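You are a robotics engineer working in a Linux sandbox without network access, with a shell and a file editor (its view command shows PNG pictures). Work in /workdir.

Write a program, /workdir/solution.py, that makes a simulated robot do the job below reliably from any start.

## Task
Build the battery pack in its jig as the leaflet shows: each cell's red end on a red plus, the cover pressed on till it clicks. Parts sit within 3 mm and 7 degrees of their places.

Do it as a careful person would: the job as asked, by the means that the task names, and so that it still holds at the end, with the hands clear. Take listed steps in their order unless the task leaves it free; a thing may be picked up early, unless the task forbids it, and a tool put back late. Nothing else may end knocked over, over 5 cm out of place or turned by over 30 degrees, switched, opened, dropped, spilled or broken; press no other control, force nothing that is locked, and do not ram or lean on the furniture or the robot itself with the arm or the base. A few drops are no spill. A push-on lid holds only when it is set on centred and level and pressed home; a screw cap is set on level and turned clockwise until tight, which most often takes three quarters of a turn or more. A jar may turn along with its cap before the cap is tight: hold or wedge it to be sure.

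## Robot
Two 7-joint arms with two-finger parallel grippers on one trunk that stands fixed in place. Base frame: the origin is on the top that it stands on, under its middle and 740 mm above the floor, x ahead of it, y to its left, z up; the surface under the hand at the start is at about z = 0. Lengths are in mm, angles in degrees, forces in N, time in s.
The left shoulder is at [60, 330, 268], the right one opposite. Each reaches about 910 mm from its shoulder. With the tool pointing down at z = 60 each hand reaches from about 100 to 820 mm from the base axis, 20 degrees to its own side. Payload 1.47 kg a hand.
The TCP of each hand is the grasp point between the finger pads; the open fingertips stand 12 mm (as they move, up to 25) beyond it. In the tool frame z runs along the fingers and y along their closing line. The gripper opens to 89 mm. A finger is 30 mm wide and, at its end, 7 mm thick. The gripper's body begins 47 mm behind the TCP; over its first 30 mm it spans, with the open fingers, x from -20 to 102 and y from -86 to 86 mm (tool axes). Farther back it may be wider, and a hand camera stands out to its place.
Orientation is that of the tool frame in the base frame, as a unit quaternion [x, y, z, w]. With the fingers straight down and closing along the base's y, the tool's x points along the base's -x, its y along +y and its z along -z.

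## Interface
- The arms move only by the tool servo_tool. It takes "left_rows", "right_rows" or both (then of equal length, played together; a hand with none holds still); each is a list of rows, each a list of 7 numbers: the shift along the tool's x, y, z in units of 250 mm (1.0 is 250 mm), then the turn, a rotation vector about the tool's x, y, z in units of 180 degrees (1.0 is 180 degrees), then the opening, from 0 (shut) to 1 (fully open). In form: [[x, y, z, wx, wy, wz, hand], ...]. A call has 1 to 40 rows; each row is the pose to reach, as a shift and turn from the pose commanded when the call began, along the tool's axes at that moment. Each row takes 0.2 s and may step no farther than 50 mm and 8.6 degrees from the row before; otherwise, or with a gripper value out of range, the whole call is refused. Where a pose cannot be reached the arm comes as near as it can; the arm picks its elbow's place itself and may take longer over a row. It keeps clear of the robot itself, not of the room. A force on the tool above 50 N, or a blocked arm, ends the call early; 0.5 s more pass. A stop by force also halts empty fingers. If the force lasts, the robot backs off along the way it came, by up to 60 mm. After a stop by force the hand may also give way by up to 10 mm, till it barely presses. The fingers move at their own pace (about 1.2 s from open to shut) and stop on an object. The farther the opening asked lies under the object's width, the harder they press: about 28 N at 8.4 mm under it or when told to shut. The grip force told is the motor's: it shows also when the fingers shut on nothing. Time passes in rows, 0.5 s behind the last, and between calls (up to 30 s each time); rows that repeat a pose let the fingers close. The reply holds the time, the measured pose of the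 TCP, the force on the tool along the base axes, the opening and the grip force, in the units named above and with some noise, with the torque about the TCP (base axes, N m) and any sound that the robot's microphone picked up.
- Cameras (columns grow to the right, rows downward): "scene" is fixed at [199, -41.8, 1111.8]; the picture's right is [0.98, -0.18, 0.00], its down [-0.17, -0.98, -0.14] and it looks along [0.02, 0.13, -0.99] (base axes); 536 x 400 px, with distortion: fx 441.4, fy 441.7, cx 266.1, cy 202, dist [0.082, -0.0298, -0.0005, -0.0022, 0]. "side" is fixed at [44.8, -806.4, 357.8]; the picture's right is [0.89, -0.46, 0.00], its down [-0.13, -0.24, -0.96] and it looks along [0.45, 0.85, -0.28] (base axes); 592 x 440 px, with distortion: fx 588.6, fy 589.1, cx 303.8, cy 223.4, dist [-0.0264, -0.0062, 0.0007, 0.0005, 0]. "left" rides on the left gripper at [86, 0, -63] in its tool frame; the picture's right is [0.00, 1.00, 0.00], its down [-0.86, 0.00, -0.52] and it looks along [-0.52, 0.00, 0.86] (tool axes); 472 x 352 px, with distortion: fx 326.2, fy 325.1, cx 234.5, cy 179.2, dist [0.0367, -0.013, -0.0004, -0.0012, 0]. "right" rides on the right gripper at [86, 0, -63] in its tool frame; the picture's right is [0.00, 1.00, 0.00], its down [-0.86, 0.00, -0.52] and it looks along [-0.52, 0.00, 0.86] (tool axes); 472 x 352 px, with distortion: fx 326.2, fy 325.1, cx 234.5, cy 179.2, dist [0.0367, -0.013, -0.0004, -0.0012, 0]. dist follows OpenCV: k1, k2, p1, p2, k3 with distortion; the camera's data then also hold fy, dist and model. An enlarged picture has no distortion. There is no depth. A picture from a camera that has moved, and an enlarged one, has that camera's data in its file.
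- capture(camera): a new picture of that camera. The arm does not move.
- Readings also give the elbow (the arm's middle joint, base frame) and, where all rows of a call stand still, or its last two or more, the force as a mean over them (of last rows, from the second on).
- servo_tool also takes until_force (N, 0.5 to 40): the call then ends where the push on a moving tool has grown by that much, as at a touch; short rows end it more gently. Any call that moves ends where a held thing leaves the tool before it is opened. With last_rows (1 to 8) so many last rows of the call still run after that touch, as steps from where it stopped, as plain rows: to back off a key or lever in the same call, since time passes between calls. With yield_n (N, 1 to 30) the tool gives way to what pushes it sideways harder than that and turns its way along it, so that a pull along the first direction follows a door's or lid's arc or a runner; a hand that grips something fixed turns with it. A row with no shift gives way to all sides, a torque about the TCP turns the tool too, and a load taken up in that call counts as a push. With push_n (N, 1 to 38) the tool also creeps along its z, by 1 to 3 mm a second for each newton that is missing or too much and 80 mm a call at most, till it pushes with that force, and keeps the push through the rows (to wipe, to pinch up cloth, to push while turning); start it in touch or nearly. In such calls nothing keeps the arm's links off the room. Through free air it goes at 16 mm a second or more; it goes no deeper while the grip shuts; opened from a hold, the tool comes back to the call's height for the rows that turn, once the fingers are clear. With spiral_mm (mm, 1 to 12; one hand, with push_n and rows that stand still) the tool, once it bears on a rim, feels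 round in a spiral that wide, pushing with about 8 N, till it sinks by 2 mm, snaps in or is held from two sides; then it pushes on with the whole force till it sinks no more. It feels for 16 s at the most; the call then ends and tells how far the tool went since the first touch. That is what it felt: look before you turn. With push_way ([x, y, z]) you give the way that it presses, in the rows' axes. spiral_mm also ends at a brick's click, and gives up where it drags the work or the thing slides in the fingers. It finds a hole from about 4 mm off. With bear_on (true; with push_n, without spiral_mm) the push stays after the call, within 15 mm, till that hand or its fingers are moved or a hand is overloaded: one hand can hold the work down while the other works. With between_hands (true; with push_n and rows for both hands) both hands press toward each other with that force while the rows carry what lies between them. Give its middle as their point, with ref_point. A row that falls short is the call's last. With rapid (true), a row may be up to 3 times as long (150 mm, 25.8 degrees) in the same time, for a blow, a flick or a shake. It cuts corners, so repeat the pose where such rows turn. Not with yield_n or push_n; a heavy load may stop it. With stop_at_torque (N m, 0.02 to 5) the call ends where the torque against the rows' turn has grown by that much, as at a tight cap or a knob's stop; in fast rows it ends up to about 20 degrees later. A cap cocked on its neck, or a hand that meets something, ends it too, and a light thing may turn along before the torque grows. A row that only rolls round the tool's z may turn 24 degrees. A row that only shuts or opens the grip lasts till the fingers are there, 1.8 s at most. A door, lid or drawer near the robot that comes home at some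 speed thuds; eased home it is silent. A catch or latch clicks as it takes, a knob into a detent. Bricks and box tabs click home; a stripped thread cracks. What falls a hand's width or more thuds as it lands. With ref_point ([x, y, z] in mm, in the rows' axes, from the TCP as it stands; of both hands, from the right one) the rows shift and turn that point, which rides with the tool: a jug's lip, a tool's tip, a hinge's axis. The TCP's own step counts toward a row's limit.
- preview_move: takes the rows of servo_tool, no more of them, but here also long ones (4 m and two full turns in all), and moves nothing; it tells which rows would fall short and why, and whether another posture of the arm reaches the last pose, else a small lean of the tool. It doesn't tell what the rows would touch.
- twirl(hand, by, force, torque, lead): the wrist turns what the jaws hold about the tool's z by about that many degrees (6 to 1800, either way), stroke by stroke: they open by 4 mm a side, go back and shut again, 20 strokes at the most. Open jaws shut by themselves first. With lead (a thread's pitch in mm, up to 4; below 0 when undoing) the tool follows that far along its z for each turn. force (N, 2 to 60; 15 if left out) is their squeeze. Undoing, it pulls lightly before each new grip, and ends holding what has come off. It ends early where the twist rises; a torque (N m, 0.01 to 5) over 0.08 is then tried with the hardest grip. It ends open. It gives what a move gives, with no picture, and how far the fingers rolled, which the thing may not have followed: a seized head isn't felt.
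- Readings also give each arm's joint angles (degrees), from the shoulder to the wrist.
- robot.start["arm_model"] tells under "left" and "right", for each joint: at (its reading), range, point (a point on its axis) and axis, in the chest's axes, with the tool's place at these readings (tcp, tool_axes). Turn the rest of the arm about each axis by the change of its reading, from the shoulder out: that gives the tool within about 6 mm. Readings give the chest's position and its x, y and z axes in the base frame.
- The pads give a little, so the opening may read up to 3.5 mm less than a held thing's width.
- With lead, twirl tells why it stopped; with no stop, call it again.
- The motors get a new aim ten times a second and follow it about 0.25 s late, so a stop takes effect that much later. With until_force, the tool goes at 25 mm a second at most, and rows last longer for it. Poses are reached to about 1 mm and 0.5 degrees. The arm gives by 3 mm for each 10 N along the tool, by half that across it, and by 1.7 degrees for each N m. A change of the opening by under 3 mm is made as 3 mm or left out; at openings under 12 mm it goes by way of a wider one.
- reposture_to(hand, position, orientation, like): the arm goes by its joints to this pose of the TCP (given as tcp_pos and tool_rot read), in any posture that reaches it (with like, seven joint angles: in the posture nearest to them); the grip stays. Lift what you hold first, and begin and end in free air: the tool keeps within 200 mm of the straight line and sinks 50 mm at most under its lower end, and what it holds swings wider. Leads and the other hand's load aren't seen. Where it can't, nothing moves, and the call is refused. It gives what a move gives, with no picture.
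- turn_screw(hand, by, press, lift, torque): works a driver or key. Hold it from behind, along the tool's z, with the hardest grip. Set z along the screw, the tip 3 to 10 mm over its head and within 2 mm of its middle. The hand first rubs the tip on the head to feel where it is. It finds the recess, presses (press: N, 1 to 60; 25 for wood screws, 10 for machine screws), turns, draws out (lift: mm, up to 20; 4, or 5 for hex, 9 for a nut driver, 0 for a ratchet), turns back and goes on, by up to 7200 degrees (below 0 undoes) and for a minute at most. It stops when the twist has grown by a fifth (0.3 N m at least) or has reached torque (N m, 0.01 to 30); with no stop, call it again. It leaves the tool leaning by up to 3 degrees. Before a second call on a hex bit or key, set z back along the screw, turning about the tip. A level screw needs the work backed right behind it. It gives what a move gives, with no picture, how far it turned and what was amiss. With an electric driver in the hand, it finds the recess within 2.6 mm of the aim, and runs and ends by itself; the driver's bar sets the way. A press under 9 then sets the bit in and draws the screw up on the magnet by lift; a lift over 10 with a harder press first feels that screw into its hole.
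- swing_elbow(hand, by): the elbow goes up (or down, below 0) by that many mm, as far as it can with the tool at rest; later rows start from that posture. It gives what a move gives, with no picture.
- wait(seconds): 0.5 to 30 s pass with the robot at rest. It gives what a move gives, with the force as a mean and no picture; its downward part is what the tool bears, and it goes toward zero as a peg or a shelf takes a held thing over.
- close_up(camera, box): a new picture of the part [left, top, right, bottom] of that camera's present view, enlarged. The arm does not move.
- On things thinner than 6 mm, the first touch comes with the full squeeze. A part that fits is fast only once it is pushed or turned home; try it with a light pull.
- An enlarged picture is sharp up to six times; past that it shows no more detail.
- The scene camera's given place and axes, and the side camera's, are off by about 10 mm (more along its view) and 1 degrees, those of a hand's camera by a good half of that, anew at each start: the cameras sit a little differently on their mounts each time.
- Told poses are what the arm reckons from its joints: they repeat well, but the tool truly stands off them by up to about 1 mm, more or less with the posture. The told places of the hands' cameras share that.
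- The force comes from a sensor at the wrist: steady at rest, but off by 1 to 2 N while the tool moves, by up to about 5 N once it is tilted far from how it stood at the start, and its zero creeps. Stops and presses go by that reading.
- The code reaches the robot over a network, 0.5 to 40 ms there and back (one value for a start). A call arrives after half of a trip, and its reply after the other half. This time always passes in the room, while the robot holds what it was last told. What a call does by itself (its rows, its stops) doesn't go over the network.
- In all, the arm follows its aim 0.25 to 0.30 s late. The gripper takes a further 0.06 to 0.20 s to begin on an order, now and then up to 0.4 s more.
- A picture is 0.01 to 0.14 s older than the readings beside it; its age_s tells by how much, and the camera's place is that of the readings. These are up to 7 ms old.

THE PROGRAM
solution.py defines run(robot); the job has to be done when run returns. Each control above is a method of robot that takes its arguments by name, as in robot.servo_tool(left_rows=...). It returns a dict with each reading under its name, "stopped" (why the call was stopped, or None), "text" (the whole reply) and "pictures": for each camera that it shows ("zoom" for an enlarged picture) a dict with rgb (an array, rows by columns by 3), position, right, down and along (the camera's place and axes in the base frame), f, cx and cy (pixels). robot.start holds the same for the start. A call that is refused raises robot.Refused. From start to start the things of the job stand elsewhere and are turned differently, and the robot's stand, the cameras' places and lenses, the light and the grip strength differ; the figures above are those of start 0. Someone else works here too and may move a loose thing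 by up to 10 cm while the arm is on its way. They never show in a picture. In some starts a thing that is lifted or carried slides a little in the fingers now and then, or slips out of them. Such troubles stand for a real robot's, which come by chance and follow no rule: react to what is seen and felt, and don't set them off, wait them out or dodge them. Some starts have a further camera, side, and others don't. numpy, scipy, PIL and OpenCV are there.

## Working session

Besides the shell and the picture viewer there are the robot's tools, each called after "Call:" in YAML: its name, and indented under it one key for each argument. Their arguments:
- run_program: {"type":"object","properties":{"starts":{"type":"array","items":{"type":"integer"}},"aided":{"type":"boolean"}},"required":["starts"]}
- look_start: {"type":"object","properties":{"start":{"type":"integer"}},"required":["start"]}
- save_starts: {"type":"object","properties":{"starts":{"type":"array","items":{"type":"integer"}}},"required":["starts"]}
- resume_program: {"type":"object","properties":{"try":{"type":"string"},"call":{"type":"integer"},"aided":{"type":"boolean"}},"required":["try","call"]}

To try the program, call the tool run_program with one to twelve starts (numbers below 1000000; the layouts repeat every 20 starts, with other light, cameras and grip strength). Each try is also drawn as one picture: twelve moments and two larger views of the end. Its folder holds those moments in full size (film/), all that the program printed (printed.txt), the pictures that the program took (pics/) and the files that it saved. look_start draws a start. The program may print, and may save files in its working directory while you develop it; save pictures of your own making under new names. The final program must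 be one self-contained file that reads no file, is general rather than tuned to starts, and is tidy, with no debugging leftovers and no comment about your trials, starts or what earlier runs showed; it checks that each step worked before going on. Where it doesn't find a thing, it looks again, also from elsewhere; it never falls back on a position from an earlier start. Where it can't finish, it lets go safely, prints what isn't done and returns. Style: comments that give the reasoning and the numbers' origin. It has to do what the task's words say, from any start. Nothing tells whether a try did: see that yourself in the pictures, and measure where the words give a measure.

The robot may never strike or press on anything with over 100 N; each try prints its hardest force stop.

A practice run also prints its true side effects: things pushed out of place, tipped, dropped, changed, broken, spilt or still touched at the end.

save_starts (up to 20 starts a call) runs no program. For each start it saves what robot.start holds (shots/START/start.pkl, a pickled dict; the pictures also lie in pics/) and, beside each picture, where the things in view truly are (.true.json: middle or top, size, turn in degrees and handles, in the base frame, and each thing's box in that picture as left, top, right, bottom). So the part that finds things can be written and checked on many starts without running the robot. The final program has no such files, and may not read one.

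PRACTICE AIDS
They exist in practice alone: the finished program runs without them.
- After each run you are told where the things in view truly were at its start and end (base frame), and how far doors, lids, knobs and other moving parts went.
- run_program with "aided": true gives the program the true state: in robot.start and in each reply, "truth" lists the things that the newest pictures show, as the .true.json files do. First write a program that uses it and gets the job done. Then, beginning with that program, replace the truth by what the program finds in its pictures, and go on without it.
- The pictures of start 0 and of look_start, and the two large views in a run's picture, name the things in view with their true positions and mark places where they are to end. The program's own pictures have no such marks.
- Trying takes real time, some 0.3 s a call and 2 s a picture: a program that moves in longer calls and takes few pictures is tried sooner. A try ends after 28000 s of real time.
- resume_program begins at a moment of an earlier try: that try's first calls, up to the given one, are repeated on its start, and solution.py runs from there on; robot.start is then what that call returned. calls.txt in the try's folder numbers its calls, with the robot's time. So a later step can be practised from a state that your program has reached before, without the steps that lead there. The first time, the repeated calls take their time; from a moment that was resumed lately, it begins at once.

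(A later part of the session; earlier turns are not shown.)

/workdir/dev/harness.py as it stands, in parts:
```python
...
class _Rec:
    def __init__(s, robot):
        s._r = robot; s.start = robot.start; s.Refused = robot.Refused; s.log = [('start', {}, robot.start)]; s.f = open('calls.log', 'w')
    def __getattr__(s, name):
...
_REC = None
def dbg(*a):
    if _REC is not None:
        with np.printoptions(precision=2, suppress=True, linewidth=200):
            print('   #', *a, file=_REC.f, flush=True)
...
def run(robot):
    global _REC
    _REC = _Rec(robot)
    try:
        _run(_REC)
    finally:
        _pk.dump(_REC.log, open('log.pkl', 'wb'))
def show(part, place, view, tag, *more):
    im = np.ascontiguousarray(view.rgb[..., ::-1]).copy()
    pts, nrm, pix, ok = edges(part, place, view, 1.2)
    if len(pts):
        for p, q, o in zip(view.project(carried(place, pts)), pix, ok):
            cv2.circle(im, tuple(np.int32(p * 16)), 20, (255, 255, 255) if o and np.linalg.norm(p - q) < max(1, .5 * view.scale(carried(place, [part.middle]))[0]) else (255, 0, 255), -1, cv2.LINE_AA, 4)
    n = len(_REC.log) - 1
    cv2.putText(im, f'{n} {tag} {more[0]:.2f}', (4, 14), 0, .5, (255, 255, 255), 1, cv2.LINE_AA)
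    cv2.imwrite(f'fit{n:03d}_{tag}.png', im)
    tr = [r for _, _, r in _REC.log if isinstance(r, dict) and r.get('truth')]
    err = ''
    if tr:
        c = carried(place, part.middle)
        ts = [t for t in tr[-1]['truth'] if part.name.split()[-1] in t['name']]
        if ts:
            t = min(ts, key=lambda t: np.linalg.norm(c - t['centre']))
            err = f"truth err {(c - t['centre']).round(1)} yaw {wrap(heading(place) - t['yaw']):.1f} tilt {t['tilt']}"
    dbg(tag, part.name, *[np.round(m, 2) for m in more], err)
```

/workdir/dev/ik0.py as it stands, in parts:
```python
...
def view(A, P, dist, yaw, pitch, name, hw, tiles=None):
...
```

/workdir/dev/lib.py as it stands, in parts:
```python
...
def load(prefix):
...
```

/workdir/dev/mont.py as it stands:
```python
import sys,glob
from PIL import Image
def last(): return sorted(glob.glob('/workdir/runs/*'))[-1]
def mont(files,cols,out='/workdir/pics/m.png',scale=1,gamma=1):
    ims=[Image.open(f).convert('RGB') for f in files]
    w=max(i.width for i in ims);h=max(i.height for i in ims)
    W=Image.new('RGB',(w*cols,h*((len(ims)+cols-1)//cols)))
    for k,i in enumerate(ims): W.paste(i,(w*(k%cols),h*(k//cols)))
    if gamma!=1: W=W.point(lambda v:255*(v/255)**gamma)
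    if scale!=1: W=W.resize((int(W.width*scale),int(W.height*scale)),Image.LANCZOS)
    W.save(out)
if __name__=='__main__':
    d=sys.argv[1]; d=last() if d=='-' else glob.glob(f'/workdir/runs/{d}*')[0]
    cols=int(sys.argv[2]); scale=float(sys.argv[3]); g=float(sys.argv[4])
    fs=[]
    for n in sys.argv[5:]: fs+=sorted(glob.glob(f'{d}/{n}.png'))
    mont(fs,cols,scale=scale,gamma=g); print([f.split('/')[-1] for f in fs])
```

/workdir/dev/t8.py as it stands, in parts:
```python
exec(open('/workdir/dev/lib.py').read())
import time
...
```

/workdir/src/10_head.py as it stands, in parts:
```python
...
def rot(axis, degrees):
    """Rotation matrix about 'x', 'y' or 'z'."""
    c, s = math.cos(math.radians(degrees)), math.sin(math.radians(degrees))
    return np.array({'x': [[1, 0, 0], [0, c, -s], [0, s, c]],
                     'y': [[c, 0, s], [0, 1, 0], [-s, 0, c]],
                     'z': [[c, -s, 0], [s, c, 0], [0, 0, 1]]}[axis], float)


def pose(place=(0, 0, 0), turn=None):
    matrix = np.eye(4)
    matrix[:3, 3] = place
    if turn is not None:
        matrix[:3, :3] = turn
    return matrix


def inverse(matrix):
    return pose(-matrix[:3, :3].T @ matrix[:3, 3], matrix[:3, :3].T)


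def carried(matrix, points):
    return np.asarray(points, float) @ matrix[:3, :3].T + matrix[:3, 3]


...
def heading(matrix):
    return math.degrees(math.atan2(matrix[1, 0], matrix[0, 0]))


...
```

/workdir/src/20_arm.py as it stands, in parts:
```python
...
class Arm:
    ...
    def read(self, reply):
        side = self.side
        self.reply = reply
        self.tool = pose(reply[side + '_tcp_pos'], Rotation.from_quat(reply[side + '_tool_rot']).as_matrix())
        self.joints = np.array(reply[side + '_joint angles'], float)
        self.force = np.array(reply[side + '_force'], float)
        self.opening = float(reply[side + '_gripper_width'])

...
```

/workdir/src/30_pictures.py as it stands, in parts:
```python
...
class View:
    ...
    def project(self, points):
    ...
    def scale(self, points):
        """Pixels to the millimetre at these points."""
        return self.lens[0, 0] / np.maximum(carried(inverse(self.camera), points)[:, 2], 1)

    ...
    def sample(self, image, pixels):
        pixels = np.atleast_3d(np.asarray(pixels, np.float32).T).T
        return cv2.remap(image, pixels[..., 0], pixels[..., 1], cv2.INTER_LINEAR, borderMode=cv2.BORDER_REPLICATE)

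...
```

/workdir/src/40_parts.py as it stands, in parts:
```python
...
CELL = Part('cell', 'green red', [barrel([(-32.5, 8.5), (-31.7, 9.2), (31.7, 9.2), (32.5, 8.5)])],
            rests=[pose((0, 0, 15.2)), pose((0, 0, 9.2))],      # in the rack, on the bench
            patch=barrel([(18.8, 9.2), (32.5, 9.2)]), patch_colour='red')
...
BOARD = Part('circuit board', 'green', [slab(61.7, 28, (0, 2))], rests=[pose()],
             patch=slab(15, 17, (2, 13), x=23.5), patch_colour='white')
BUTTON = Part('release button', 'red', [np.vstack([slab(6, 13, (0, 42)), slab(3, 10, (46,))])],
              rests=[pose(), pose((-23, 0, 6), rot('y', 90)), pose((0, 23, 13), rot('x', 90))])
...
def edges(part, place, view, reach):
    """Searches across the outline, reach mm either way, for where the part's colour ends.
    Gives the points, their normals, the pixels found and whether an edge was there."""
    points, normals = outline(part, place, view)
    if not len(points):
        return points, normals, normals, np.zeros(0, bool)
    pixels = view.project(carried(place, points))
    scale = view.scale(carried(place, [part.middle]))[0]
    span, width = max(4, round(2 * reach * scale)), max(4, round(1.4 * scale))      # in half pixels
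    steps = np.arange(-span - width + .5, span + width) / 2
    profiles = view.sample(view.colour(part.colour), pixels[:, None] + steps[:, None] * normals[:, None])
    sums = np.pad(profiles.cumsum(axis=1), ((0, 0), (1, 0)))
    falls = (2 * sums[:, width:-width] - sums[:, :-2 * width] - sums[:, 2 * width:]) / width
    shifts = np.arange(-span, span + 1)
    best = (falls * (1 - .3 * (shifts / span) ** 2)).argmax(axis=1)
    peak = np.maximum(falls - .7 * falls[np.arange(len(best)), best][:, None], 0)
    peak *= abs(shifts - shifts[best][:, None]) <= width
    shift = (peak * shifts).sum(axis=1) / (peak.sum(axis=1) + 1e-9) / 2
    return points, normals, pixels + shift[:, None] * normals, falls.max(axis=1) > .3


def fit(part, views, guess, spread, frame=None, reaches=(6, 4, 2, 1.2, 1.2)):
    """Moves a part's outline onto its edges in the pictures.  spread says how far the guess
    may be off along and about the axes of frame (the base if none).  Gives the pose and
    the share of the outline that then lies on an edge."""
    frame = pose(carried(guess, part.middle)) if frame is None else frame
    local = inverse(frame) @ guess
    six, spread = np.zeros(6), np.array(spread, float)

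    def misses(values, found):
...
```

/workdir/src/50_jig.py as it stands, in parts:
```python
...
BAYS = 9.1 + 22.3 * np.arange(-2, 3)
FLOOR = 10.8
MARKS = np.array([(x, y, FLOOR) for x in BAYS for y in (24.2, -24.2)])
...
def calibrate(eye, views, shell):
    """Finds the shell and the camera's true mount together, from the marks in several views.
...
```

```bash
cd /workdir && grep -E '#|stopp|REFUSED|left the' runs/009_start3/calls.log | cut -c1-260 | head -90; python3 dev/mont.py 009 6 0.66 1 'fit*' >/dev/null
```

```text
   # cal [-3.82  0.46  6.55 -0.04  0.08 -0.1  13.34 -0.75  0.72] [10, 10, 9, 9, 10]
   # shell [308.26 -76.14] -80.88280952463568 0.18352597008068375
   # note cell []
   # note contact strip []
   # note circuit board [(np.float64(0.84), [435.0, -168.0, 6.0], -97, 0)]
   # note release button [(np.float64(0.67), [175.0, -183.0, 23.0], 87, 0)]
   # note cover [(np.float64(0.88), [231.0, -395.0, 21.0], 75, 0)]
   # note cell []
   # note contact strip []
   # note circuit board [(np.float64(0.85), [434.0, -168.0, 6.0], -97, 0)]
   # note release button [(np.float64(0.67), [175.0, -183.0, 23.0], 87, 0)]
   # note cover [(np.float64(0.88), [231.0, -395.0, 21.0], 75, 0)]
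   # note cell [(np.float64(0.86), [303.0, 152.0, 15.0], -81, 0), (np.float64(0.85), [298.0, 186.0, 15.0], -81, 0), (np.float64(0.85), [313.0, 87.0, 15.0], -81, 0), (np.float64(0.85), [308.0, 120.0, 15.0], -81, 0)]
   # note contact strip [(np.float64(0.64), [394.0, 131.0, 20.0], 99, 0), (np.float64(0.5), [432.0, 137.0, 20.0], 100, 0)]
   # note circuit board [(np.float64(0.85), [434.0, -168.0, 6.0], -97, 0)]
   # note release button [(np.float64(0.67), [175.0, -183.0, 23.0], 87, 0)]
   # note cover [(np.float64(0.88), [231.0, -395.0, 21.0], 75, 0), (np.float64(0.63), [239.0, -369.0, 21.0], -105, 0)]
   # note cell [(np.float64(0.86), [303.0, 152.0, 15.0], -81, 0), (np.float64(0.85), [298.0, 186.0, 15.0], -81, 0), (np.float64(0.85), [313.0, 87.0, 15.0], -81, 0), (np.float64(0.85), [308.0, 120.0, 15.0], -81, 0)]
   # note contact strip [(np.float64(0.64), [394.0, 131.0, 20.0], 99, 0), (np.float64(0.5), [431.0, 136.0, 20.0], 100, 0)]
   # note circuit board [(np.float64(0.85), [434.0, -168.0, 6.0], -97, 0)]
   # note release button [(np.float64(0.68), [320.0, 114.0, 23.0], 99, 0), (np.float64(0.67), [175.0, -183.0, 23.0], 87, 0), (np.float64(0.55), [326.0, 87.0, 23.0], 86, 0), (np.float64(0.45), [324.0, -72.0, 23.0], 47, 0)]
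   # note cover [(np.float64(0.88), [231.0, -395.0, 21.0], 75, 0), (np.float64(0.63), [239.0, -369.0, 21.0], -105, 0)]
   # note cell [(np.float64(0.88), [303.0, 151.0, 15.0], -81, 0), (np.float64(0.88), [298.0, 184.0, 15.0], -80, 0), (np.float64(0.87), [293.0, 216.0, 15.0], -81, 0), (np.float64(0.87), [308.0, 118.0, 15.0], -81, 0), (np.float64(0.85), [313.0, 86.0, 15.0], -81,
   # note contact strip [(np.float64(0.68), [394.0, 132.0, 20.0], 99, 0), (np.float64(0.53), [432.0, 135.0, 20.0], 99, 0)]
   # note circuit board [(np.float64(0.85), [434.0, -168.0, 6.0], -97, 0)]
   # note release button [(np.float64(0.68), [320.0, 114.0, 23.0], 99, 0), (np.float64(0.67), [175.0, -183.0, 23.0], 87, 0), (np.float64(0.55), [326.0, 87.0, 23.0], 86, 0), (np.float64(0.45), [324.0, -72.0, 23.0], 47, 0)]
   # note cover [(np.float64(0.88), [231.0, -395.0, 21.0], 75, 0), (np.float64(0.63), [239.0, -369.0, 21.0], -105, 0)]
   # ===== the cell in bay 1
   # note cell [(np.float64(0.94), [303.0, 151.0, 15.0], -81, 0), (np.float64(0.92), [314.0, 85.0, 15.0], -81, 0), (np.float64(0.92), [309.0, 118.0, 15.0], -81, 0), (np.float64(0.92), [292.0, 217.0, 15.0], -82, 0), (np.float64(0.89), [298.0, 184.0, 15.0], -81,
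   # near cell 0.79 truth err [0.8 0.1 0.2] yaw -0.4 tilt 90
   # hand cell 0.68 [ 0.33 -1.21 -0.66 -0.31  0.   -0.39] truth err [ 0.9 -0.1  0.2] yaw -0.1 tilt 90
   # hand cell 1.0 [ 0.72 -0.02 -0.47 -0.01  0.   -0.21] truth err [ 0.7 -0.6  1.7] yaw 0.2 tilt 90
   # lowered 0.0 0 [-0.26  0.35  7.36 -0.14  0.15  0.14] [-0.2  0.4 -0.3]
   # seated cell 0.87 [ 1.52 -0.34  2.82  0.71 -0.84 -0.33] truth err [-0.5 -1.6  3.8] yaw -0.2 tilt 90
   # ===== the cell in bay 3
   # note cell [(np.float64(0.95), [298.0, 183.0, 15.0], -81, 0), (np.float64(0.93), [292.0, 216.0, 15.0], -82, 0), (np.float64(0.93), [303.0, 150.0, 15.0], -81, 0), (np.float64(0.92), [308.0, 118.0, 15.0], -81, 0)]
   # near cell 0.8 truth err [0.5 0.3 0.2] yaw -0.5 tilt 90
   # hand cell 0.85 [-0.5  -0.93 -0.55 -0.05 -0.01 -0.28] truth err [ 0.4 -0.2  0.6] yaw -0.2 tilt 90
   # hand cell 0.72 [ 0.78 -0.06 -0.29 -0.    0.   -0.13] truth err [ 0.7 -0.8  0.9] yaw -0.1 tilt 90
   # lowered 0.0 0 [ 0.22  0.25  7.48  0.02 -0.08 -0.16] [ 0.   0.1 -0.2]
   # seated cell 0.96 [ 1.35 -0.64  2.76 -0.12  0.99 -0.14] truth err [ 0.3 -1.6  3.8] yaw -0.0 tilt 90
   # ===== the cell in bay 5
   # note cell [(np.float64(0.95), [293.0, 216.0, 15.0], -81, 0), (np.float64(0.92), [303.0, 151.0, 15.0], -81, 0), (np.float64(0.9), [298.0, 183.0, 15.0], -81, 0)]
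   # near cell 0.82 truth err [0.3 0.1 0.2] yaw -0.1 tilt 90
108 servo  t 126.5 [303.2, 150.7, 59.3] f [-0.1, -0.1, 0.4] w 55.2 0.0 q [63, 26, 0, 112, 0, 42, 144] stopped in row 5 (right hand): the held thing left the tool; the commanded pose is now the measured one {'stopped in row 5 (right hand)': 'the held thing left
   # hand cell 0.31 [-3.57 -0.01 -0.08 -0.07 -0.    0.31] truth err [-1.8  2.8 66.8] yaw -0.5 tilt 90
   # hand cell 0.08 [-4.23 -0.04 -1.2  -0.37 -0.    1.32] truth err [  7.4 -40.2  23.9] yaw -1.2 tilt 90
117 servo {'until_force': 5} t 137.9 [318.2, -137.1, 46.7] f [-0.4, 0.0, 1.2] w 55.2 0.0 q [36, -6, 1, 159, 0, 26, 116] stopped in row 14 (right hand): the force on the tool changed by as much as was asked; the commanded pose now lies on the row's line, as far
   # lowered 0.0 0 [ 0.04  0.07  9.43 -0.36  0.07 -0.23] [-0.3  0.   0.9]
120 servo {'until_force': 5} t 143.2 [319.2, -136.6, 46.9] f [-0.5, -0.1, 1.3] w 55.2 0.2 q [35, -6, 2, 159, 0, 26, 116] stopped in row 14 (right hand): the force on the tool changed by as much as was asked; the commanded pose now lies on the row's line, as fa
   # lowered 0.0 0.9 [-0.3   1.13  9.63 -0.36  0.07 -0.23] [-0.4 -0.2  1.2]
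123 servo {'until_force': 5} t 148.5 [317.4, -136.7, 46.8] f [-0.6, 0.1, 1.6] w 55.2 0.8 q [35, -6, 2, 159, 1, 26, 116] stopped in row 14 (right hand): the force on the tool changed by as much as was asked; the commanded pose now lies on the row's line, as far
   # lowered 0.0 -0.9 [-0.51 -0.62  9.54 -0.27  0.15 -0.32] [-0.5  0.2  1.4]
126 servo {'until_force': 5} t 153.8 [318.4, -136.2, 46.8] f [-0.4, -0.1, 1.2] w 55.2 0.2 q [35, -6, 2, 159, 1, 26, 116] stopped in row 14 (right hand): the force on the tool changed by as much as was asked; the commanded pose now lies on the row's line, as fa
   # lowered 0.0 0 [-0.84  0.43  9.54 -0.27  0.15 -0.23] [-0.3  0.   1.2]
129 servo {'until_force': 5} t 159.1 [318.1, -136.3, 46.6] f [-0.5, -0.3, 1.4] w 55.2 0.1 q [35, -6, 2, 159, 1, 26, 116] stopped in row 14 (right hand): the force on the tool changed by as much as was asked; the commanded pose now lies on the row's line, as fa
   # lowered 0.0 0 [-0.79  0.13  9.44 -0.27  0.15 -0.32] [-0.6 -0.1  1. ]
132 servo {'until_force': 5} t 164.4 [320.1, -136.4, 46.7] f [-0.2, 0.0, 0.9] w 55.2 0.3 q [34, -6, 2, 159, 1, 26, 116] stopped in row 14 (right hand): the force on the tool changed by as much as was asked; the commanded pose now lies on the row's line, as far
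   # lowered 0.0 1.8 [-0.37  2.09  9.44 -0.27  0.15 -0.32] [-0.3 -0.1  0.9]
135 servo {'until_force': 5} t 169.7 [316.3, -137.0, 46.5] f [-0.2, -0.5, 1.3] w 55.2 0.2 q [34, -6, 3, 160, 1, 26, 116] stopped in row 14 (right hand): the force on the tool changed by as much as was asked; the commanded pose now lies on the row's line, as fa
   # lowered 0.0 -1.8 [-0.29 -1.77  9.34 -0.27  0.15 -0.32] [-0.1 -0.5  1.1]
   # seated cell 0.13 [-2.28 -0.39  1.57  1.48 -0.06 -6.48] truth err [  7.  -42.    2.6] yaw -6.4 tilt 90
   # ===== the cell in bay 2
   # note cell [(np.float64(0.93), [293.0, 215.0, 15.0], -81, 0), (np.float64(0.9), [298.0, 183.0, 15.0], -81, 0), (np.float64(0.88), [305.0, 150.0, 15.0], -81, 0)]
   # near cell 0.81 truth err [ 0.  -0.4  0.2] yaw 0.2 tilt 90
   # hand cell 0.98 [-0.38 -0.64 -0.61 -0.06 -0.    0.06] truth err [ 0.7 -0.2  0.2] yaw 0.1 tilt 90
   # hand cell 0.65 [ 0.79 -0.04 -0.36 -0.03  0.    0.21] truth err [-0.1 -0.4  1.3] yaw -0.2 tilt 90
   # lowered 0.0 0 [ 0.24 -0.43  7.6   0.02  0.09 -0.16] [-1.1  0.2  2.3]
   # seated cell 0.88 [ 0.26 -0.42  1.55 -0.25 -4.41 -0.07] truth err [-0.5  0.2  2.5] yaw 0.1 tilt 90
   # ===== the cell in bay 4
   # note cell [(np.float64(0.93), [293.0, 215.0, 15.0], -81, 0), (np.float64(0.88), [304.0, 150.0, 15.0], -81, 0)]
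   # near cell 0.79 truth err [ 0.2 -1.8  0.2] yaw 0.2 tilt 90
   # hand cell 0.84 [ 0.17 -0.7  -0.33  0.12  0.01  0.08] truth err [ 0.1 -1.4  0.4] yaw 0.0 tilt 90
   # hand cell 0.8 [ 1.58 -0.4  -0.63 -0.07  0.    0.1 ] truth err [ 0.6 -0.5  0.8] yaw 0.2 tilt 90
   # lowered 0.0 0 [-0.24  0.23  8.06 -0.1   0.17  0.06] [0.8 0.2 1.1]
   # seated cell 0.82 [-0.74 -0.44  2.15 -1.05  1.32 -0.45] truth err [ 0.8 -1.8  3.1] yaw -0.3 tilt 90
   # ===== the far contact strip
   # note contact strip [(np.float64(0.73), [433.0, 136.0, 20.0], 99, 0), (np.float64(0.69), [393.0, 128.0, 20.0], 99, 0)]
   # near contact strip 0.68 truth err [ 0.3 -1.1  0. ] yaw -180.0 tilt 0
   # hand contact strip 0.84 [-0.38 -0.97 -0.   -1.13  0.   -0.37] truth err [ 0.4 -1.2  0. ] yaw -179.7 tilt 0
   # hand contact strip 0.79 [-0.18 -0.09 -0.02 -0.08  0.12  0.47] truth err [ 0.4 -1.1 -0.4] yaw 179.8 tilt 1
228 servo {'until_force': 5} t 287.6 [344.5, -80.0, 55.3] f [0.0, 0.0, 1.1] w 2.4 24.5 q [34, 2, 8, 148, -2, 29, 124] stopped in row 23 (right hand): the force on the tool changed by as much as was asked; the commanded pose now lies on the row's line, as far a
   # lowered 0.0 0 [ 0.05  0.46 -0.45  0.12 -0.06  0.13] [-0.1 -0.1  0.8]
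   # seated contact strip 0.65 [ 0.28 -0.21  0.8  -1.75  0.26 -0.26] truth err [-0.7 -0.1  1.6] yaw 179.8 tilt 0
   # ===== the near contact strip
   # note contact strip [(np.float64(0.74), [432.0, 136.0, 20.0], 99, 0)]
   # near contact strip 0.87 truth err [-0.3 -0.7  0. ] yaw -179.9 tilt 0
   # hand contact strip 0.89 [-1.31 -0.61 -0.01 -1.15 -0.   -0.32] truth err [ 0.6  0.2 -0.1] yaw -179.6 tilt 0
   # hand contact strip 0.74 [ 0.26  0.03 -0.   -0.1   0.06 -0.09] truth err [0.1 0.4 0.7] yaw -179.9 tilt 1
   # lowered 0.0 0 [-0.58  0.82 -0.38 -0.01 -0.08  0.1 ] [ 0.3 -0.7  4. ]
```

View /workdir/pics/m.png

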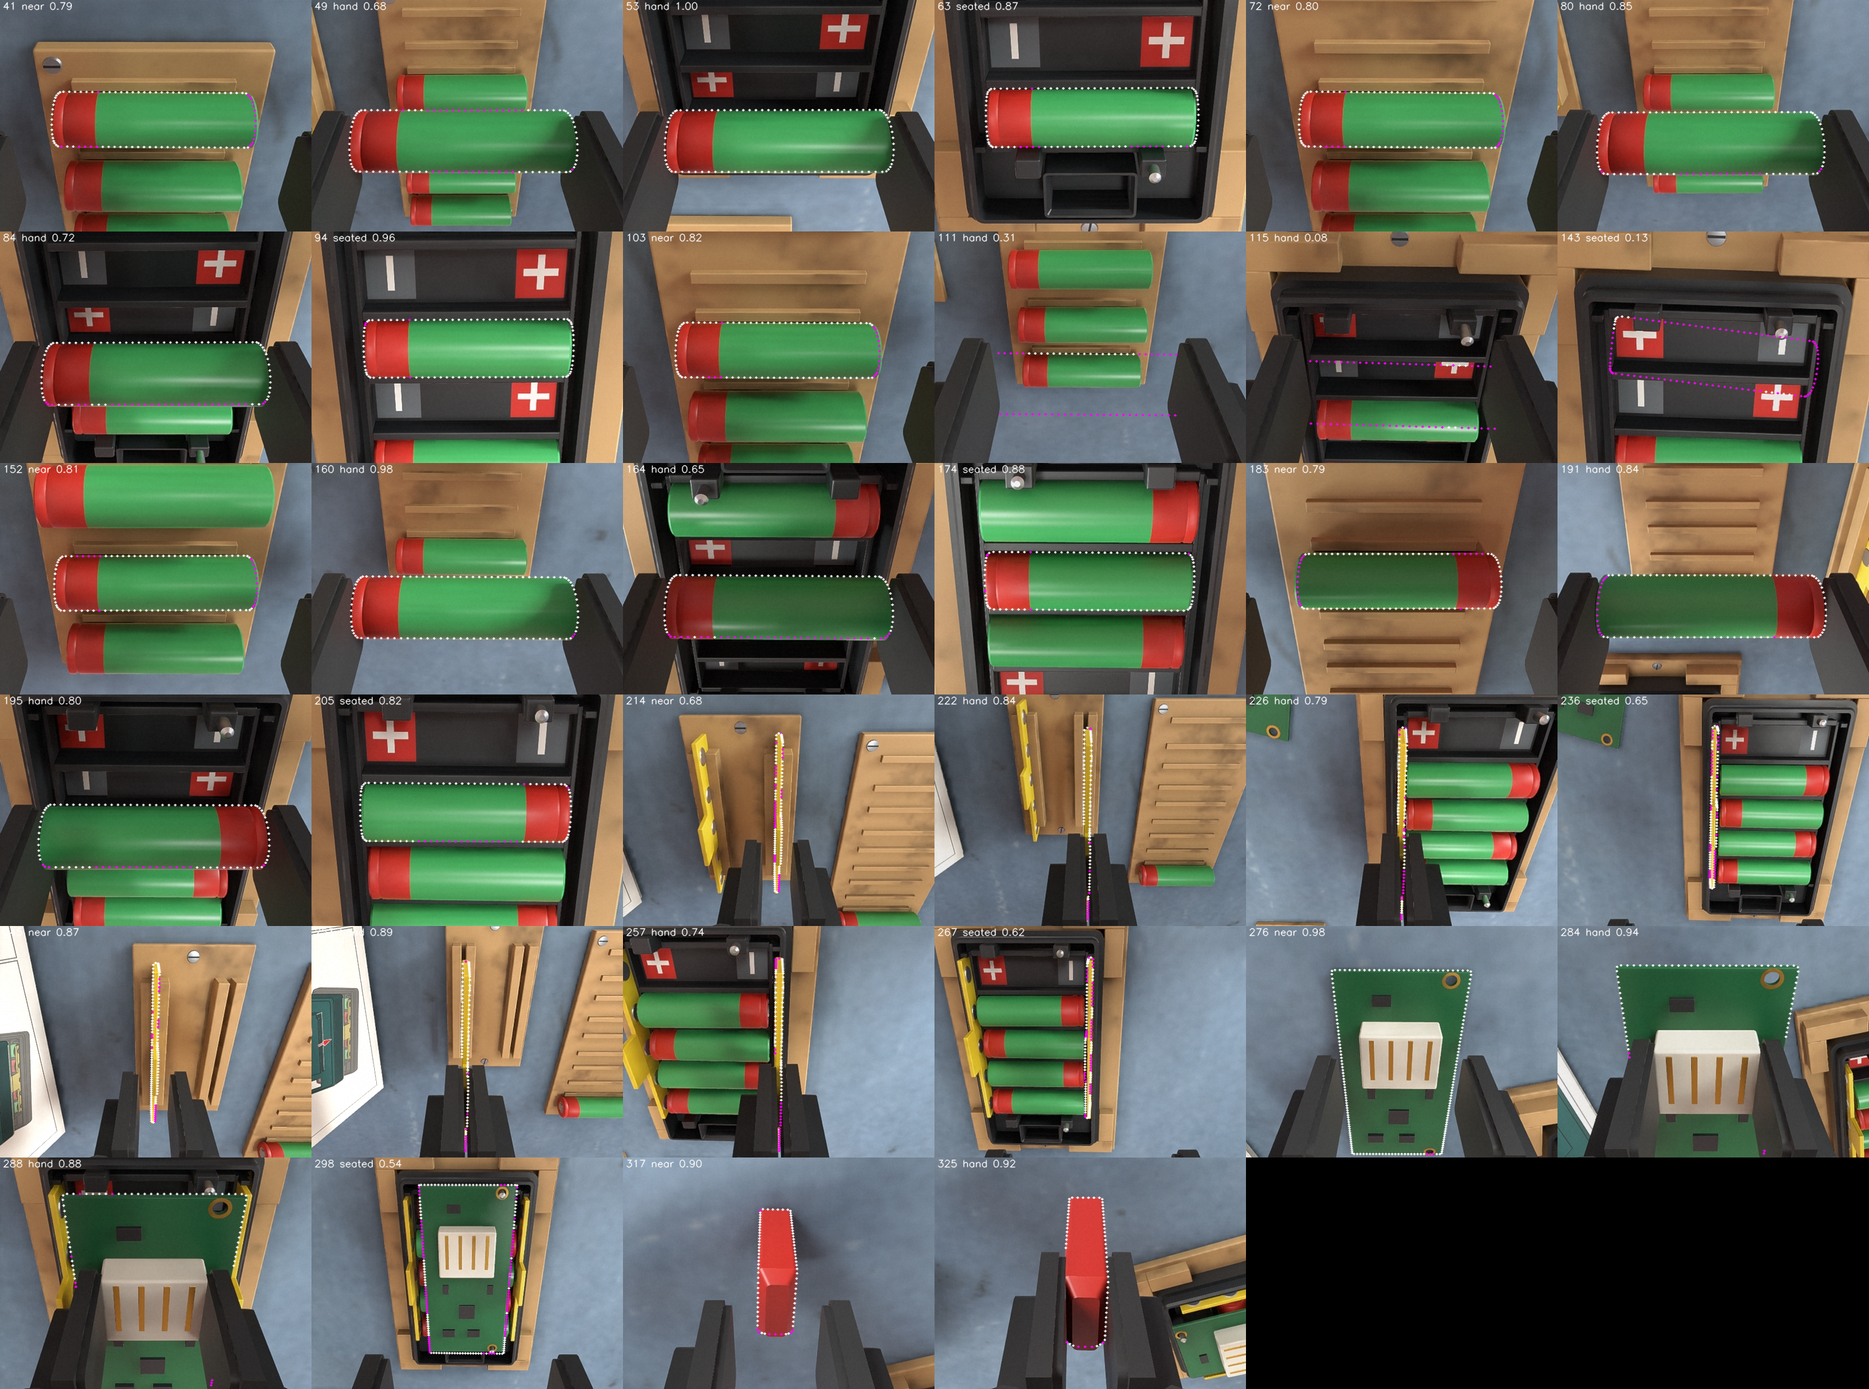

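```bash
cd /workdir && sed -i 's/def dbg(\*a):/def dbg(*a):\n    a = [str(x).replace("np.float64", "") if isinstance(x, list) else x for x in a]/' dev/harness.py && awk '/^(10[3-9]|11[01]) /' runs/009_start3/calls.log | cut -c1-220; sed -n '/===== the circuit board/,$p' runs/009_start3/calls.log | cut -c1-200 | head -110
```

```text
103 close_u {'box': [107, 131, 386, 339]} 
104 servo  t 121.0 [303.5, 150.5, 46.8] f [0.0, -0.2, 0.4] w 77.3 0.0 q [63, 27, 1, 112, 0, 40, 144]  
105 servo {'until_force': 5} t 122.6 [303.4, 150.8, 33.5] f [-0.1, 0.0, 0.4] w 77.3 0.0 q [63, 29, 0, 112, 0, 38, 144]  
106 servo  t 124.0 [303.4, 150.9, 33.8] f [0.0, 0.2, 0.6] w 64.8 25.3 q [63, 29, 0, 112, 0, 39, 144]  
107 wait {'seconds': 0.5} t 125.0 [303.4, 150.9, 33.8] f [-0.1, 0.0, 0.6] w 64.8 24.5 q [63, 29, 0, 112, 0, 39, 144]  
108 servo  t 126.5 [303.2, 150.7, 59.3] f [-0.1, -0.1, 0.4] w 55.2 0.0 q [63, 26, 0, 112, 0, 42, 144] stopped in row 5 (right hand): the held thing left the tool; the commanded pose is now the measured one {'stopped in r
109 servo  t 127.5 [302.9, 150.5, 100.9] f [-0.2, -0.2, 0.7] w 55.2 0.0 q [63, 22, 1, 111, 0, 47, 144]  
110 wait {'seconds': 0.5} t 128.5 [303.2, 150.8, 100.8] f [-0.2, -0.3, 0.3] w 55.2 0.0 q [63, 22, 1, 111, 0, 47, 144]  
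111 close_u {'box': [106, 136, 394, 352]} 
   # ===== the circuit board
268 servo  t 336.2 [272.2, -92.2, 163.4] f [0.4, -0.2, 0.3] w 49.9 0.2 q [47, -26, 2, 153, 0, 52, 129]  
269 repos  t 337.5 [431.3, -191.8, 139.3] f [0.4, -0.1, 0.2] w 49.9 0.1 q [21, -7, 0, 140, 0, 47, 117]  
270 servo  t 338.9 [430.9, -190.9, 139.6] f [0.3, 0.0, 0.6] w 46.1 0.0 q [21, -7, 0, 140, 0, 47, 117]  
271 preview  every row is in reach
272 wait {'seconds': 0.5} t 339.9 [430.9, -190.9, 139.6] f [0.3, 0.1, 0.4] w 46.1 0.0 q [21, -7, 0, 140, 0, 47, 117]  
273 capture  
   # note circuit board [(np.float64(0.86), [434.0, -169.0, 6.0], -97, 0)]
274 servo {'until_force': 8} t 344.3 [430.6, -192.3, 46.6] f [0.2, 0.2, 0.7] w 46.1 0.0 q [20, 6, 0, 144, 0, 30, 117]  
275 wait {'seconds': 0.5} t 345.3 [430.7, -192.6, 46.7] f [0.3, 0.2, 0.8] w 46.1 0.1 q [20, 6, 0, 144, 0, 30, 117]  
276 close_u {'box': [65, 81, 428, 352]} 
   # near circuit board 0.98 truth err [ 0.9  0.1 -0.5] yaw 0.4 tilt 0
277 servo  t 346.2 [431.2, -192.9, 42.5] f [0.2, 0.1, 0.2] w 46.1 0.0 q [20, 7, 0, 144, 0, 29, 117]  
278 servo {'until_force': 5} t 347.8 [431.2, -192.4, 29.4] f [0.5, 0.0, 0.3] w 46.1 0.0 q [20, 9, 0, 144, 0, 26, 117]  
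279 servo  t 349.2 [431.1, -192.5, 30.3] f [0.7, 0.0, 0.7] w 34.1 25.2 q [20, 9, 0, 144, 0, 27, 117]  
280 wait {'seconds': 0.5} t 350.2 [431.1, -192.5, 30.3] f [0.8, -0.1, 0.7] w 34.1 24.8 q [20, 9, 0, 144, 0, 27, 117]  
281 servo  t 351.8 [431.1, -192.5, 54.7] f [0.5, 0.1, 0.1] w 34.1 24.8 q [20, 5, 0, 144, 0, 31, 117]  
282 servo  t 352.8 [431.1, -192.1, 101.3] f [0.3, -0.1, -0.3] w 34.1 24.9 q [20, -2, 0, 142, 0, 40, 117]  
283 wait {'seconds': 0.5} t 353.8 [431.5, -192.0, 101.7] f [0.1, 0.1, -0.3] w 34.1 25.6 q [20, -2, 0, 142, 0, 40, 117]  
284 close_u {'box': [92, 113, 411, 352]} 
   # hand circuit board 0.94 [-0.18 -1.04 -0.64 -0.22  0.11 -0.18] truth err [ 1.2 -0.1  0.1] yaw -0.4 tilt 0
285 repos  t 355.0 [312.4, -109.1, 99.7] f [0.7, 0.0, -0.2] w 34.1 24.9 q [39, -13, 3, 155, 1, 38, 122]  
286 servo {'until_force': 8} t 356.5 [311.7, -109.1, 76.8] f [0.3, 0.3, 0.1] w 34.1 25.5 q [38, -10, 3, 156, 1, 33, 122]  
287 wait {'seconds': 0.5} t 357.6 [311.9, -109.0, 77.1] f [0.5, 0.2, 0.2] w 34.1 25.6 q [38, -10, 3, 156, 1, 33, 122]  
288 close_u {'box': [88, 115, 405, 352]} 
   # hand circuit board 0.88 [ 0.45 -0.03  0.2   0.05  0.41 -0.06] truth err [0.3 0.  2.2] yaw -0.0 tilt 3
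289 servo  t 358.4 [312.8, -108.6, 74.8] f [0.3, 0.1, 0.2] w 34.1 25.5 q [38, -9, 3, 156, 2, 33, 121]  
290 servo {'until_force': 5} t 362.6 [312.7, -108.1, 61.9] f [0.4, 0.2, 1.3] w 34.1 25.4 q [38, -7, 3, 157, 2, 29, 120] stopped in row 17 (right hand): the force on the tool changed by as much as was 
291 wait {'seconds': 0.5} t 363.7 [313.0, -108.8, 62.3] f [0.0, 0.6, 2.5] w 34.1 25.8 q [38, -7, 3, 156, 2, 30, 120]  
   # lowered 0.0 0 [-0.03  0.66  1.64  0.06  0.45  0.07] [0.  0.6 2.5]
292 servo  t 364.6 [312.6, -108.7, 61.1] f [0.2, 0.2, 0.3] w 38.9 0.0 q [38, -6, 3, 156, 1, 30, 121]  
293 wait {'seconds': 0.5} t 365.7 [312.7, -108.6, 61.3] f [0.3, 0.2, 0.2] w 38.9 0.0 q [38, -6, 3, 156, 1, 30, 121]  
294 servo  t 367.1 [312.3, -109.4, 92.0] f [0.5, -0.1, 0.4] w 38.9 0.2 q [38, -12, 3, 155, 2, 36, 121]  
295 servo  t 368.1 [312.3, -109.4, 91.9] f [0.6, 0.1, 0.2] w 49.9 0.1 q [38, -12, 3, 155, 2, 36, 121]  
296 servo  t 369.2 [312.1, -109.2, 171.3] f [0.3, 0.1, 0.3] w 49.9 0.1 q [37, -23, 4, 149, 2, 53, 120]  
297 wait {'seconds': 0.5} t 370.3 [312.3, -109.0, 171.1] f [0.2, 0.1, 0.4] w 49.9 0.0 q [37, -23, 4, 149, 2, 53, 120]  
298 close_u {'box': [89, 40, 393, 267]} 
   # seated circuit board 0.54 [ 1.39 -0.85  1.81 -0.89  0.59  0.24] truth err [ 0.2 -0.7  2.3] yaw 0.3 tilt 0
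   # ===== the release button
299 servo  t 371.2 [312.2, -109.0, 171.1] f [0.2, 0.2, 0.2] w 49.9 0.0 q [37, -23, 4, 149, 2, 53, 120]  
300 repos  t 373.4 [325.5, 86.0, 165.4] f [0.3, -0.1, 0.2] w 49.9 0.0 q [56, 8, 1, 118, 0, 54, 151]  
301 servo  t 375.4 [325.5, 85.9, 165.4] f [0.2, -0.1, 0.3] w 37.9 0.0 q [56, 8, 1, 118, 0, 54, 151]  
302 preview  every row is in reach
303 wait {'seconds': 0.5} t 376.5 [325.5, 85.9, 165.4] f [0.2, -0.1, 0.3] w 37.9 0.2 q [56, 8, 1, 118, 0, 54, 151]  
304 capture  
   # note release button [(np.float64(0.67), [175.0, -183.0, 23.0], 87, 0), (np.float64(0.45), [324.0, -72.0, 23.0], 47, 0)]
305 servo  t 377.7 [325.2, 86.8, 165.3] f [0.2, -0.1, 0.3] w 43.9 0.1 q [56, 8, 1, 118, 0, 54, 152]  
306 servo  t 378.7 [325.4, 86.5, 225.5] f [-0.1, -0.3, 0.3] w 43.9 0.2 q [56, 5, 2, 112, 0, 63, 151]  
   # ===== the release button
307 servo  t 379.8 [325.6, 86.3, 224.6] f [0.3, 0.2, 0.6] w 49.9 0.1 q [56, 5, 2, 112, 0, 63, 151]  
308 repos  t 381.7 [316.0, 185.0, 343.7] f [0.4, 0.1, 0.3] w 49.9 0.0 q [71, -7, -10, 125, 52, 23, 131]  
309 repos  t 383.5 [377.2, 39.0, 301.9] f [0.6, 0.3, 0.2] w 49.9 0.0 q [89, -19, -24, 138, 105, -16, 110]  
310 repos  t 385.3 [174.6, -182.6, 164.9] f [0.2, 0.1, 0.2] w 49.9 0.0 q [112, -33, -41, 151, 155, -58, 92]  
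311 servo  t 386.4 [174.6, -182.6, 164.8] f [0.2, 0.2, 0.0] w 24.0 0.0 q [112, -33, -41, 151, 155, -58, 92]  
312 preview  every row is in reach
313 wait {'seconds': 0.5} t 387.5 [174.6, -182.6, 164.8] f [0.3, 0.2, 0.0] w 24.0 0.1 q [112, -33, -41, 151, 155, -58, 92]  
314 capture  
   # note release button [(np.float64(0.91), [176.0, -185.0, 23.0], 79, 0)]
315 servo {'until_force': 8} t 391.6 [175.8, -184.9, 80.7] f [0.2, 0.1, 0.5] w 24.0 0.0 q [115, -18, -53, 156, 156, -38, 94]  
316 wait {'seconds': 0.5} t 392.6 [175.8, -184.8, 80.8] f [0.3, 0.0, 0.5] w 24.0 0.1 q [115, -18, -52, 156, 156, -38, 94]  
317 close_u {'box': [116, 109, 376, 303]} 
   # near release button 0.9 truth err [ 1.2 -1.3 -0. ] yaw 0.1 tilt 0
318 servo  t 393.4 [176.4, -185.5, 77.3] f [0.1, 0.1, 0.7] w 24.0 0.0 q [115, -17, -53, 156, 157, -37, 94]  
319 servo {'until_force': 5} t 395.6 [176.6, -185.3, 55.2] f [0.1, 0.1, 0.4] w 24.0 0.0 q [120, -11, -61, 157, 160, -31, 89]  
320 servo  t 397.0 [176.6, -185.3, 55.1] f [0.2, -0.1, 0.3] w 12.0 25.3 q [120, -11, -61, 157, 160, -31, 89]  
321 wait {'seconds': 0.5} t 398.0 [176.6, -185.3, 55.1] f [0.2, 0.1, 0.5] w 12.0 25.3 q [120, -11, -61, 157, 160, -31, 89]  
322 servo  t 399.6 [176.3, -185.3, 79.9] f [0.1, 0.0, 0.2] w 12.0 25.5 q [114, -17, -52, 156, 157, -37, 94]  
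323 servo  t 400.6 [176.4, -185.4, 127.3] f [0.3, 0.2, 0.0] w 12.0 25.2 q [110, -27, -44, 154, 155, -49, 98]  
324 wait {'seconds': 0.5} t 401.6 [176.4, -185.4, 127.0] f [0.1, 0.2, 0.0] w 12.0 25.0 q [110, -27, -44, 154, 155, -49, 98]  
325 close_u {'box': [109, 144, 388, 352]} 
   # hand release button 0.92 [-0.61 -1.03  0.06 -1.05  0.   -0.6 ] truth err [ 1.6 -1.1  0.1] yaw 0.6 tilt 2
326 repos  t 404.7 [365.2, -31.9, 210.3] f [0.1, -0.1, 0.4] w 12.0 24.9 q [83, -20, -22, 150, 104, -17, 20]  
327 reposture_to REFUSED it found no way there; nothing moved {'position': [331.5, 77.5, 222.4], 'like': [61.3, -12.3, -3.8, 144.9, 52.0, 13.9, -57.9]}
328 reposture_to REFUSED it found no way there; nothing moved {'position': [322.8, 81.3, 212.5], 'like': [82.0, -12.3, -24.6, 144.9, 49.5, 14.3, -55.7]}
329 reposture_to REFUSED it found no way there; nothing moved {'position': [316.2, 85.2, 209.3], 'like': [95.2, -13.6, -37.7, 144.8, 46.9, 14.6, -53.7]}
330 reposture_to REFUSED it found no way there; nothing moved {'position': [336.4, 73.3, 226.8], 'like': [44.3, -13.2, 13.0, 144.9, 54.7, 14.4, -59.7]}
331 reposture_to REFUSED it found no way there; nothing moved {'position': [341.1, 71.3, 259.1], 'like': [30.5, -18.4, 26.5, 144.5, 62.5, 15.7, -65.7]}
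332 reposture_to REFUSED it found no way there; nothing moved {'position': [294.0, 99.2, 238.0], 'like': [108.6, -21.4, -50.4, 144.1, 36.4, 17.4, -45.7]}
333 reposture_to REFUSED it found no way there; nothing moved {'position': [321.1, 87.3, 243.1], 'like': [64.1, -14.2, -6.8, 143.4, 52.0, 17.9, -57.7]}
334 reposture_to REFUSED it found no way there; nothing moved {'position': [314.6, 90.9, 238.5], 'like': [77.3, -14.4, -19.7, 143.4, 49.5, 18.0, -55.7]}
335 reposture_to REFUSED it found no way there; nothing moved {'position': [330.4, 82.1, 258.1], 'like': [44.3, -16.2, 12.4, 143.3, 57.1, 18.3, -61.7]}
336 reposture_to REFUSED it found no way there; nothing moved {'position': [301.3, 98.1, 239.8], 'like': [94.8, -16.8, -36.6, 143.2, 44.4, 18.7, -51.7]}
337 reposture_to REFUSED it found no way there; nothing moved {'position': [306.1, 101.8, 292.5], 'like': [100.4, -25.3, -39.2, 144.5, 55.7, 10.6, -21.0]}
338 reposture_to REFUSED it found no way there; nothing moved {'position': [309.5, 102.8, 279.1], 'like': [65.8, -16.3, -8.5, 140.3, 51.9, 23.1, -57.7]}
339 reposture_to REFUSED it found no way there; nothing moved {'position': [294.2, 109.8, 275.5], 'like': [84.4, -17.3, -25.8, 140.2, 47.1, 23.5, -53.7]}
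340 reposture_to REFUSED it found no way there; nothing moved {'position': [321.1, 96.4, 293.8], 'like': [48.7, -18.0, 7.2, 140.2, 56.7, 23.5, -61.7]}
341 reposture_to REFUSED it found no way there; nothing moved {'position': [266.7, 118.6, 292.6], 'like': [100.1, -22.5, -39.3, 139.8, 40.0, 25.5, -47.7]}
342 reposture_to REFUSED it found no way there; nothing moved {'position': [330.0, 88.1, 333.5], 'like': [35.3, -23.5, 18.3, 139.8, 63.8, 25.5, -67.7]}
343 reposture_to REFUSED it found no way there; nothing moved {'position': [336.7, 81.5, 188.6], 'like': [28.6, -7.0, 31.4, 143.2, 64.4, 10.4, -27.7]}
344 reposture_to REFUSED it found no way there; nothing moved {'position': [294.9, 128.5, 341.3], 'like': [66.6, -17.5, -9.4, 133.1, 51.8, 31.5, -57.7]}
345 reposture_to REFUSED it found no way there; nothing moved {'position': [273.7, 136.0, 338.9], 'like': [84.2, -18.6, -24.4, 133.1, 47.4, 31.8, -53.7]}
346 reposture_to REFUSED it found no way there; nothing moved {'position': [311.8, 119.2, 356.4], 'like': [50.0, -19.0, 4.6, 133.1, 56.1, 31.8, -61.7]}
347 reposture_to REFUSED it found no way there; nothing moved {'position': [235.0, 142.1, 358.0], 'like': [100.4, -23.6, -36.4, 132.6, 40.9, 33.8, -47.7]}
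348 reposture_to REFUSED it found no way there; nothing moved {'position': [328.5, 102.3, 398.5], 'like': [35.2, -24.4, 15.1, 132.7, 62.6, 33.8, -67.7]}
349 reposture_to REFUSED it found no way there; nothing moved {'position': [317.2, 119.6, 211.6], 'like': [28.4, -6.2, 32.8, 138.5, 64.7, 16.0, -27.7]}
350 reposture_to REFUSED it found no way there; nothing moved {'position': [331.5, 71.3, 214.7], 'like': [74.2, -12.9, -17.5, 146.0, 51.6, 13.0, 32.1]}
351 reposture_to REFUSED it found no way there; nothing moved {'position': [337.3, 67.6, 220.7], 'like': [57.9, -13.0, -1.2, 146.0, 54.2, 13.1, 30.1]}
352 reposture_to REFUSED it found no way there; nothing moved {'position': [325.8, 75.0, 210.8], 'like': [87.4, -13.7, -30.7, 145.9, 49.0, 13.1, 34.1]}
353 reposture_to REFUSED it found no way there; nothing moved {'position': [343.6, 63.8, 235.5], 'like': [38.8, -15.4, 17.8, 145.8, 59.5, 13.7, 26.1]}
354 reposture_to REFUSED it found no way there; nothing moved {'position': [312.1, 85.6, 222.4], 'like': [102.9, -18.4, -46.0, 145.6, 41.1, 14.4, 40.1]}
355 reposture_to REFUSED it found no way there; nothing moved {'position': [323.4, 81.5, 239.8], 'like': [71.4, -15.0, -14.6, 144.4, 51.7, 16.7, 32.1]}
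356 reposture_to REFUSED it found no way there; nothing moved {'position': [332.7, 75.8, 251.0], 'like': [51.3, -15.9, 5.0, 144.4, 56.8, 17.0, 28.1]}
357 reposture_to REFUSED it found no way there; nothing moved {'position': [312.1, 88.3, 238.5], 'like': [89.0, -16.7, -31.7, 144.3, 46.6, 17.1, 36.1]}
358 reposture_to REFUSED it found no way there; nothing moved {'position': [338.5, 72.1, 283.3], 'like': [35.8, -20.7, 19.6, 143.9, 64.4, 18.9, 22.1]}
359 reposture_to REFUSED it found no way there; nothing moved {'position': [284.6, 101.2, 266.6], 'like': [103.6, -24.2, -44.9, 143.6, 36.4, 20.1, 44.1]}
360 reposture_to REFUSED it found no way there; nothing moved {'position': [312.3, 97.1, 277.3], 'like': [70.1, -17.2, -13.3, 141.4, 51.8, 22.0, 32.1]}
361 reposture_to REFUSED it found no way there; nothing moved {'position': [323.7, 90.7, 288.3], 'like': [53.7, -18.1, 1.9, 141.3, 56.6, 22.4, 28.1]}
362 reposture_to REFUSED it found no way there; nothing moved {'position': [298.1, 103.9, 276.9], 'like': [85.4, -18.7, -27.3, 141.3, 47.0, 22.4, 36.1]}
363 reposture_to REFUSED it found no way there; nothing moved {'position': [333.4, 82.7, 322.6], 'like': [38.1, -22.7, 15.4, 140.8, 63.8, 24.4, 22.1]}
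364 reposture_to REFUSED it found no way there; nothing moved {'position': [271.8, 112.7, 295.3], 'like': [98.9, -23.8, -38.7, 140.8, 39.8, 24.4, 42.1]}
```

```bash
cd /workdir && python3 - <<'E'
s=open('src/50_jig.py').read()
s=s.replace("FLOOR = 10.8","FLOOR = 10.1")
open('src/50_jig.py','w').write(s)
s=open('src/40_parts.py').read()
i=s.index("    peak = np.maximum(falls"); j=s.index("def fit(")
s=s[:i]+'''    pixels = pixels + shifts[best][:, None] / 2 * normals
    # Blur carries a hue outward onto dark ground, so the edge is put where the plain
    # colour is midway between its two sides, 3 pixels off.
    steps = np.arange(-7.5, 8) / 2
    for _ in range(2):
        across = view.sample(np.float32(view.rgb), pixels[:, None] + steps[:, None] * normals[:, None])
        inner, outer = across[:, :3].mean(axis=1, keepdims=True), across[:, -3:].mean(axis=1, keepdims=True)
        share = ((across - outer) * (inner - outer)).sum(axis=2) / (((inner - outer) ** 2).sum(axis=2) + 1)
        pixels = pixels + np.clip((np.clip(share, 0, 1) - .5).sum(axis=1) / 2, -1, 1)[:, None] * normals
    return points, normals, pixels, falls.max(axis=1) > .3


'''+s[j:]
open('src/40_parts.py','w').write(s)
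h=open('dev/harness.py').read()
h=h.replace("    n = len(_REC.log) - 1\n","    n = len(_REC.log) - 1\n    _REC.fits.append((n, tag, part.name, place))\n")
h=h.replace("s._r = robot;","s.fits = []; s._r = robot;")
h=h.replace("        _pk.dump(_REC.log, open('log.pkl', 'wb'))","        _pk.dump(_REC.log, open('log.pkl', 'wb')); _pk.dump(_REC.fits, open('fits.pkl', 'wb'))")
open('dev/harness.py','w').write(h)
E
cat > dev/t9.py <<'E'
exec(open('/workdir/dev/lib.py').read())
log,arm,eye,vs=load('009_start3')
s=[x for x in map(find_shell,vs[:5]) if x is not None][0]
s,e=calibrate(eye,vs[5:10],s); print(s[:3,3],heading(s),e)
V={v.call:v for v in vs}
def tp(v,P,near):
    t=min([t for t in v.truth if P.name.split()[-1] in t['name']],key=lambda t:np.linalg.norm(carried(inverse(v.tool),t['centre'])[:2]-near))
    return pose(t['centre'],rot('z',t['yaw']))@pose(-P.middle)
for P,calls in ((CELL,(41,72,103,152,183,49,53,80,84,160,164,191,195,63,94,174,205)),(BOARD,(276,284,288,298)),(BUTTON,(317,325))):
  for c in calls:
    v=V[c]; g=tp(v,P,(0,0))
    M,su=fit(P,[v],g,(5,5,5,.05 if c!=288 else 3,.05 if c!=288 else 3,5)); M0,su0=fit(P,[v],g,(5,5,.05,.05,.05,5))
    pts,n,px,ok=edges(P,M0,v,1.2); r=((px-v.project(carried(M0,pts)))*n).sum(1)/v.scale(carried(M0,pts))
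    ex=abs(pts[:,0])>P.high[0]-.9; ey=abs(pts[:,1])>P.high[1]-.9
    print(P.name,c,'free z',M[:3,3]-g[:3,3],'%.2f'%su,'| ends y %.2f  other %.2f'%(np.median(r[ok&ey]),np.median(r[ok&~ey])))
E
python3 dev/t9.py 2>&1 | grep -v Warn
```

```text
[308.27 -76.14   0.  ] -80.87631505495531 0.18354622525095937
cell 41 free z [ 0.42 -0.6   0.5 ] 0.99 | ends y 0.10  other 0.28
cell 72 free z [ 0.13 -0.21  0.32] 0.99 | ends y 0.04  other 0.22
cell 103 free z [-0.07 -0.51  0.25] 1.00 | ends y 0.02  other 0.22
cell 152 free z [-0.3  -1.    0.17] 0.98 | ends y 0.02  other 0.13
cell 183 free z [-0.41 -0.71  0.62] 0.99 | ends y 0.14  other 0.16
cell 49 free z [ 0.83  0.17 -0.66] 0.70 | ends y -0.25  other -0.06
cell 53 free z [ 0.55 -0.25  0.99] 0.94 | ends y 0.10  other 0.20
cell 80 free z [ 0.43 -0.01 -0.06] 0.87 | ends y 0.01  other -0.05
cell 84 free z [ 0.57 -0.13 -0.05] 0.76 | ends y -0.01  other 0.01
cell 160 free z [ 0.66 -0.08 -0.53] 0.99 | ends y -0.16  other -0.09
cell 164 free z [-0.26 -0.43  1.22] 0.90 | ends y 0.12  other 0.25
cell 191 free z [-0.44 -0.74  0.23] 1.00 | ends y 0.05  other 0.05
cell 195 free z [ 0.79 -0.15  0.31] 0.83 | ends y 0.05  other 0.00
cell 63 free z [-0.6  -0.57  1.01] 0.94 | ends y 0.15  other 0.06
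cell 94 free z [ 0.11 -0.47  0.76] 0.96 | ends y 0.10  other 0.02
cell 174 free z [-0.72  0.51  1.63] 0.78 | ends y 0.11  other 0.36
cell 205 free z [ 0.47 -1.06  1.21] 0.98 | ends y 0.17  other 0.11
circuit board 276 free z [ 0.86 -0.56 -0.37] 0.98 | ends y -0.09  other -0.13
circuit board 284 free z [ 1.18 -0.31 -0.12] 0.94 | ends y -0.03  other -0.00
circuit board 288 free z [ 0.75 -0.42 -0.4 ] 0.84 | ends y 0.26  other 0.01
circuit board 298 free z [ 0.49 -0.25  0.31] 0.75 | ends y 0.09  other 0.00
release button 317 free z [ 1.17 -1.32 -0.35] 0.92 | ends y -0.06  other 0.03
release button 325 free z [ 1.4  -1.41 -0.51] 0.84 | ends y -0.01  other -0.11
```

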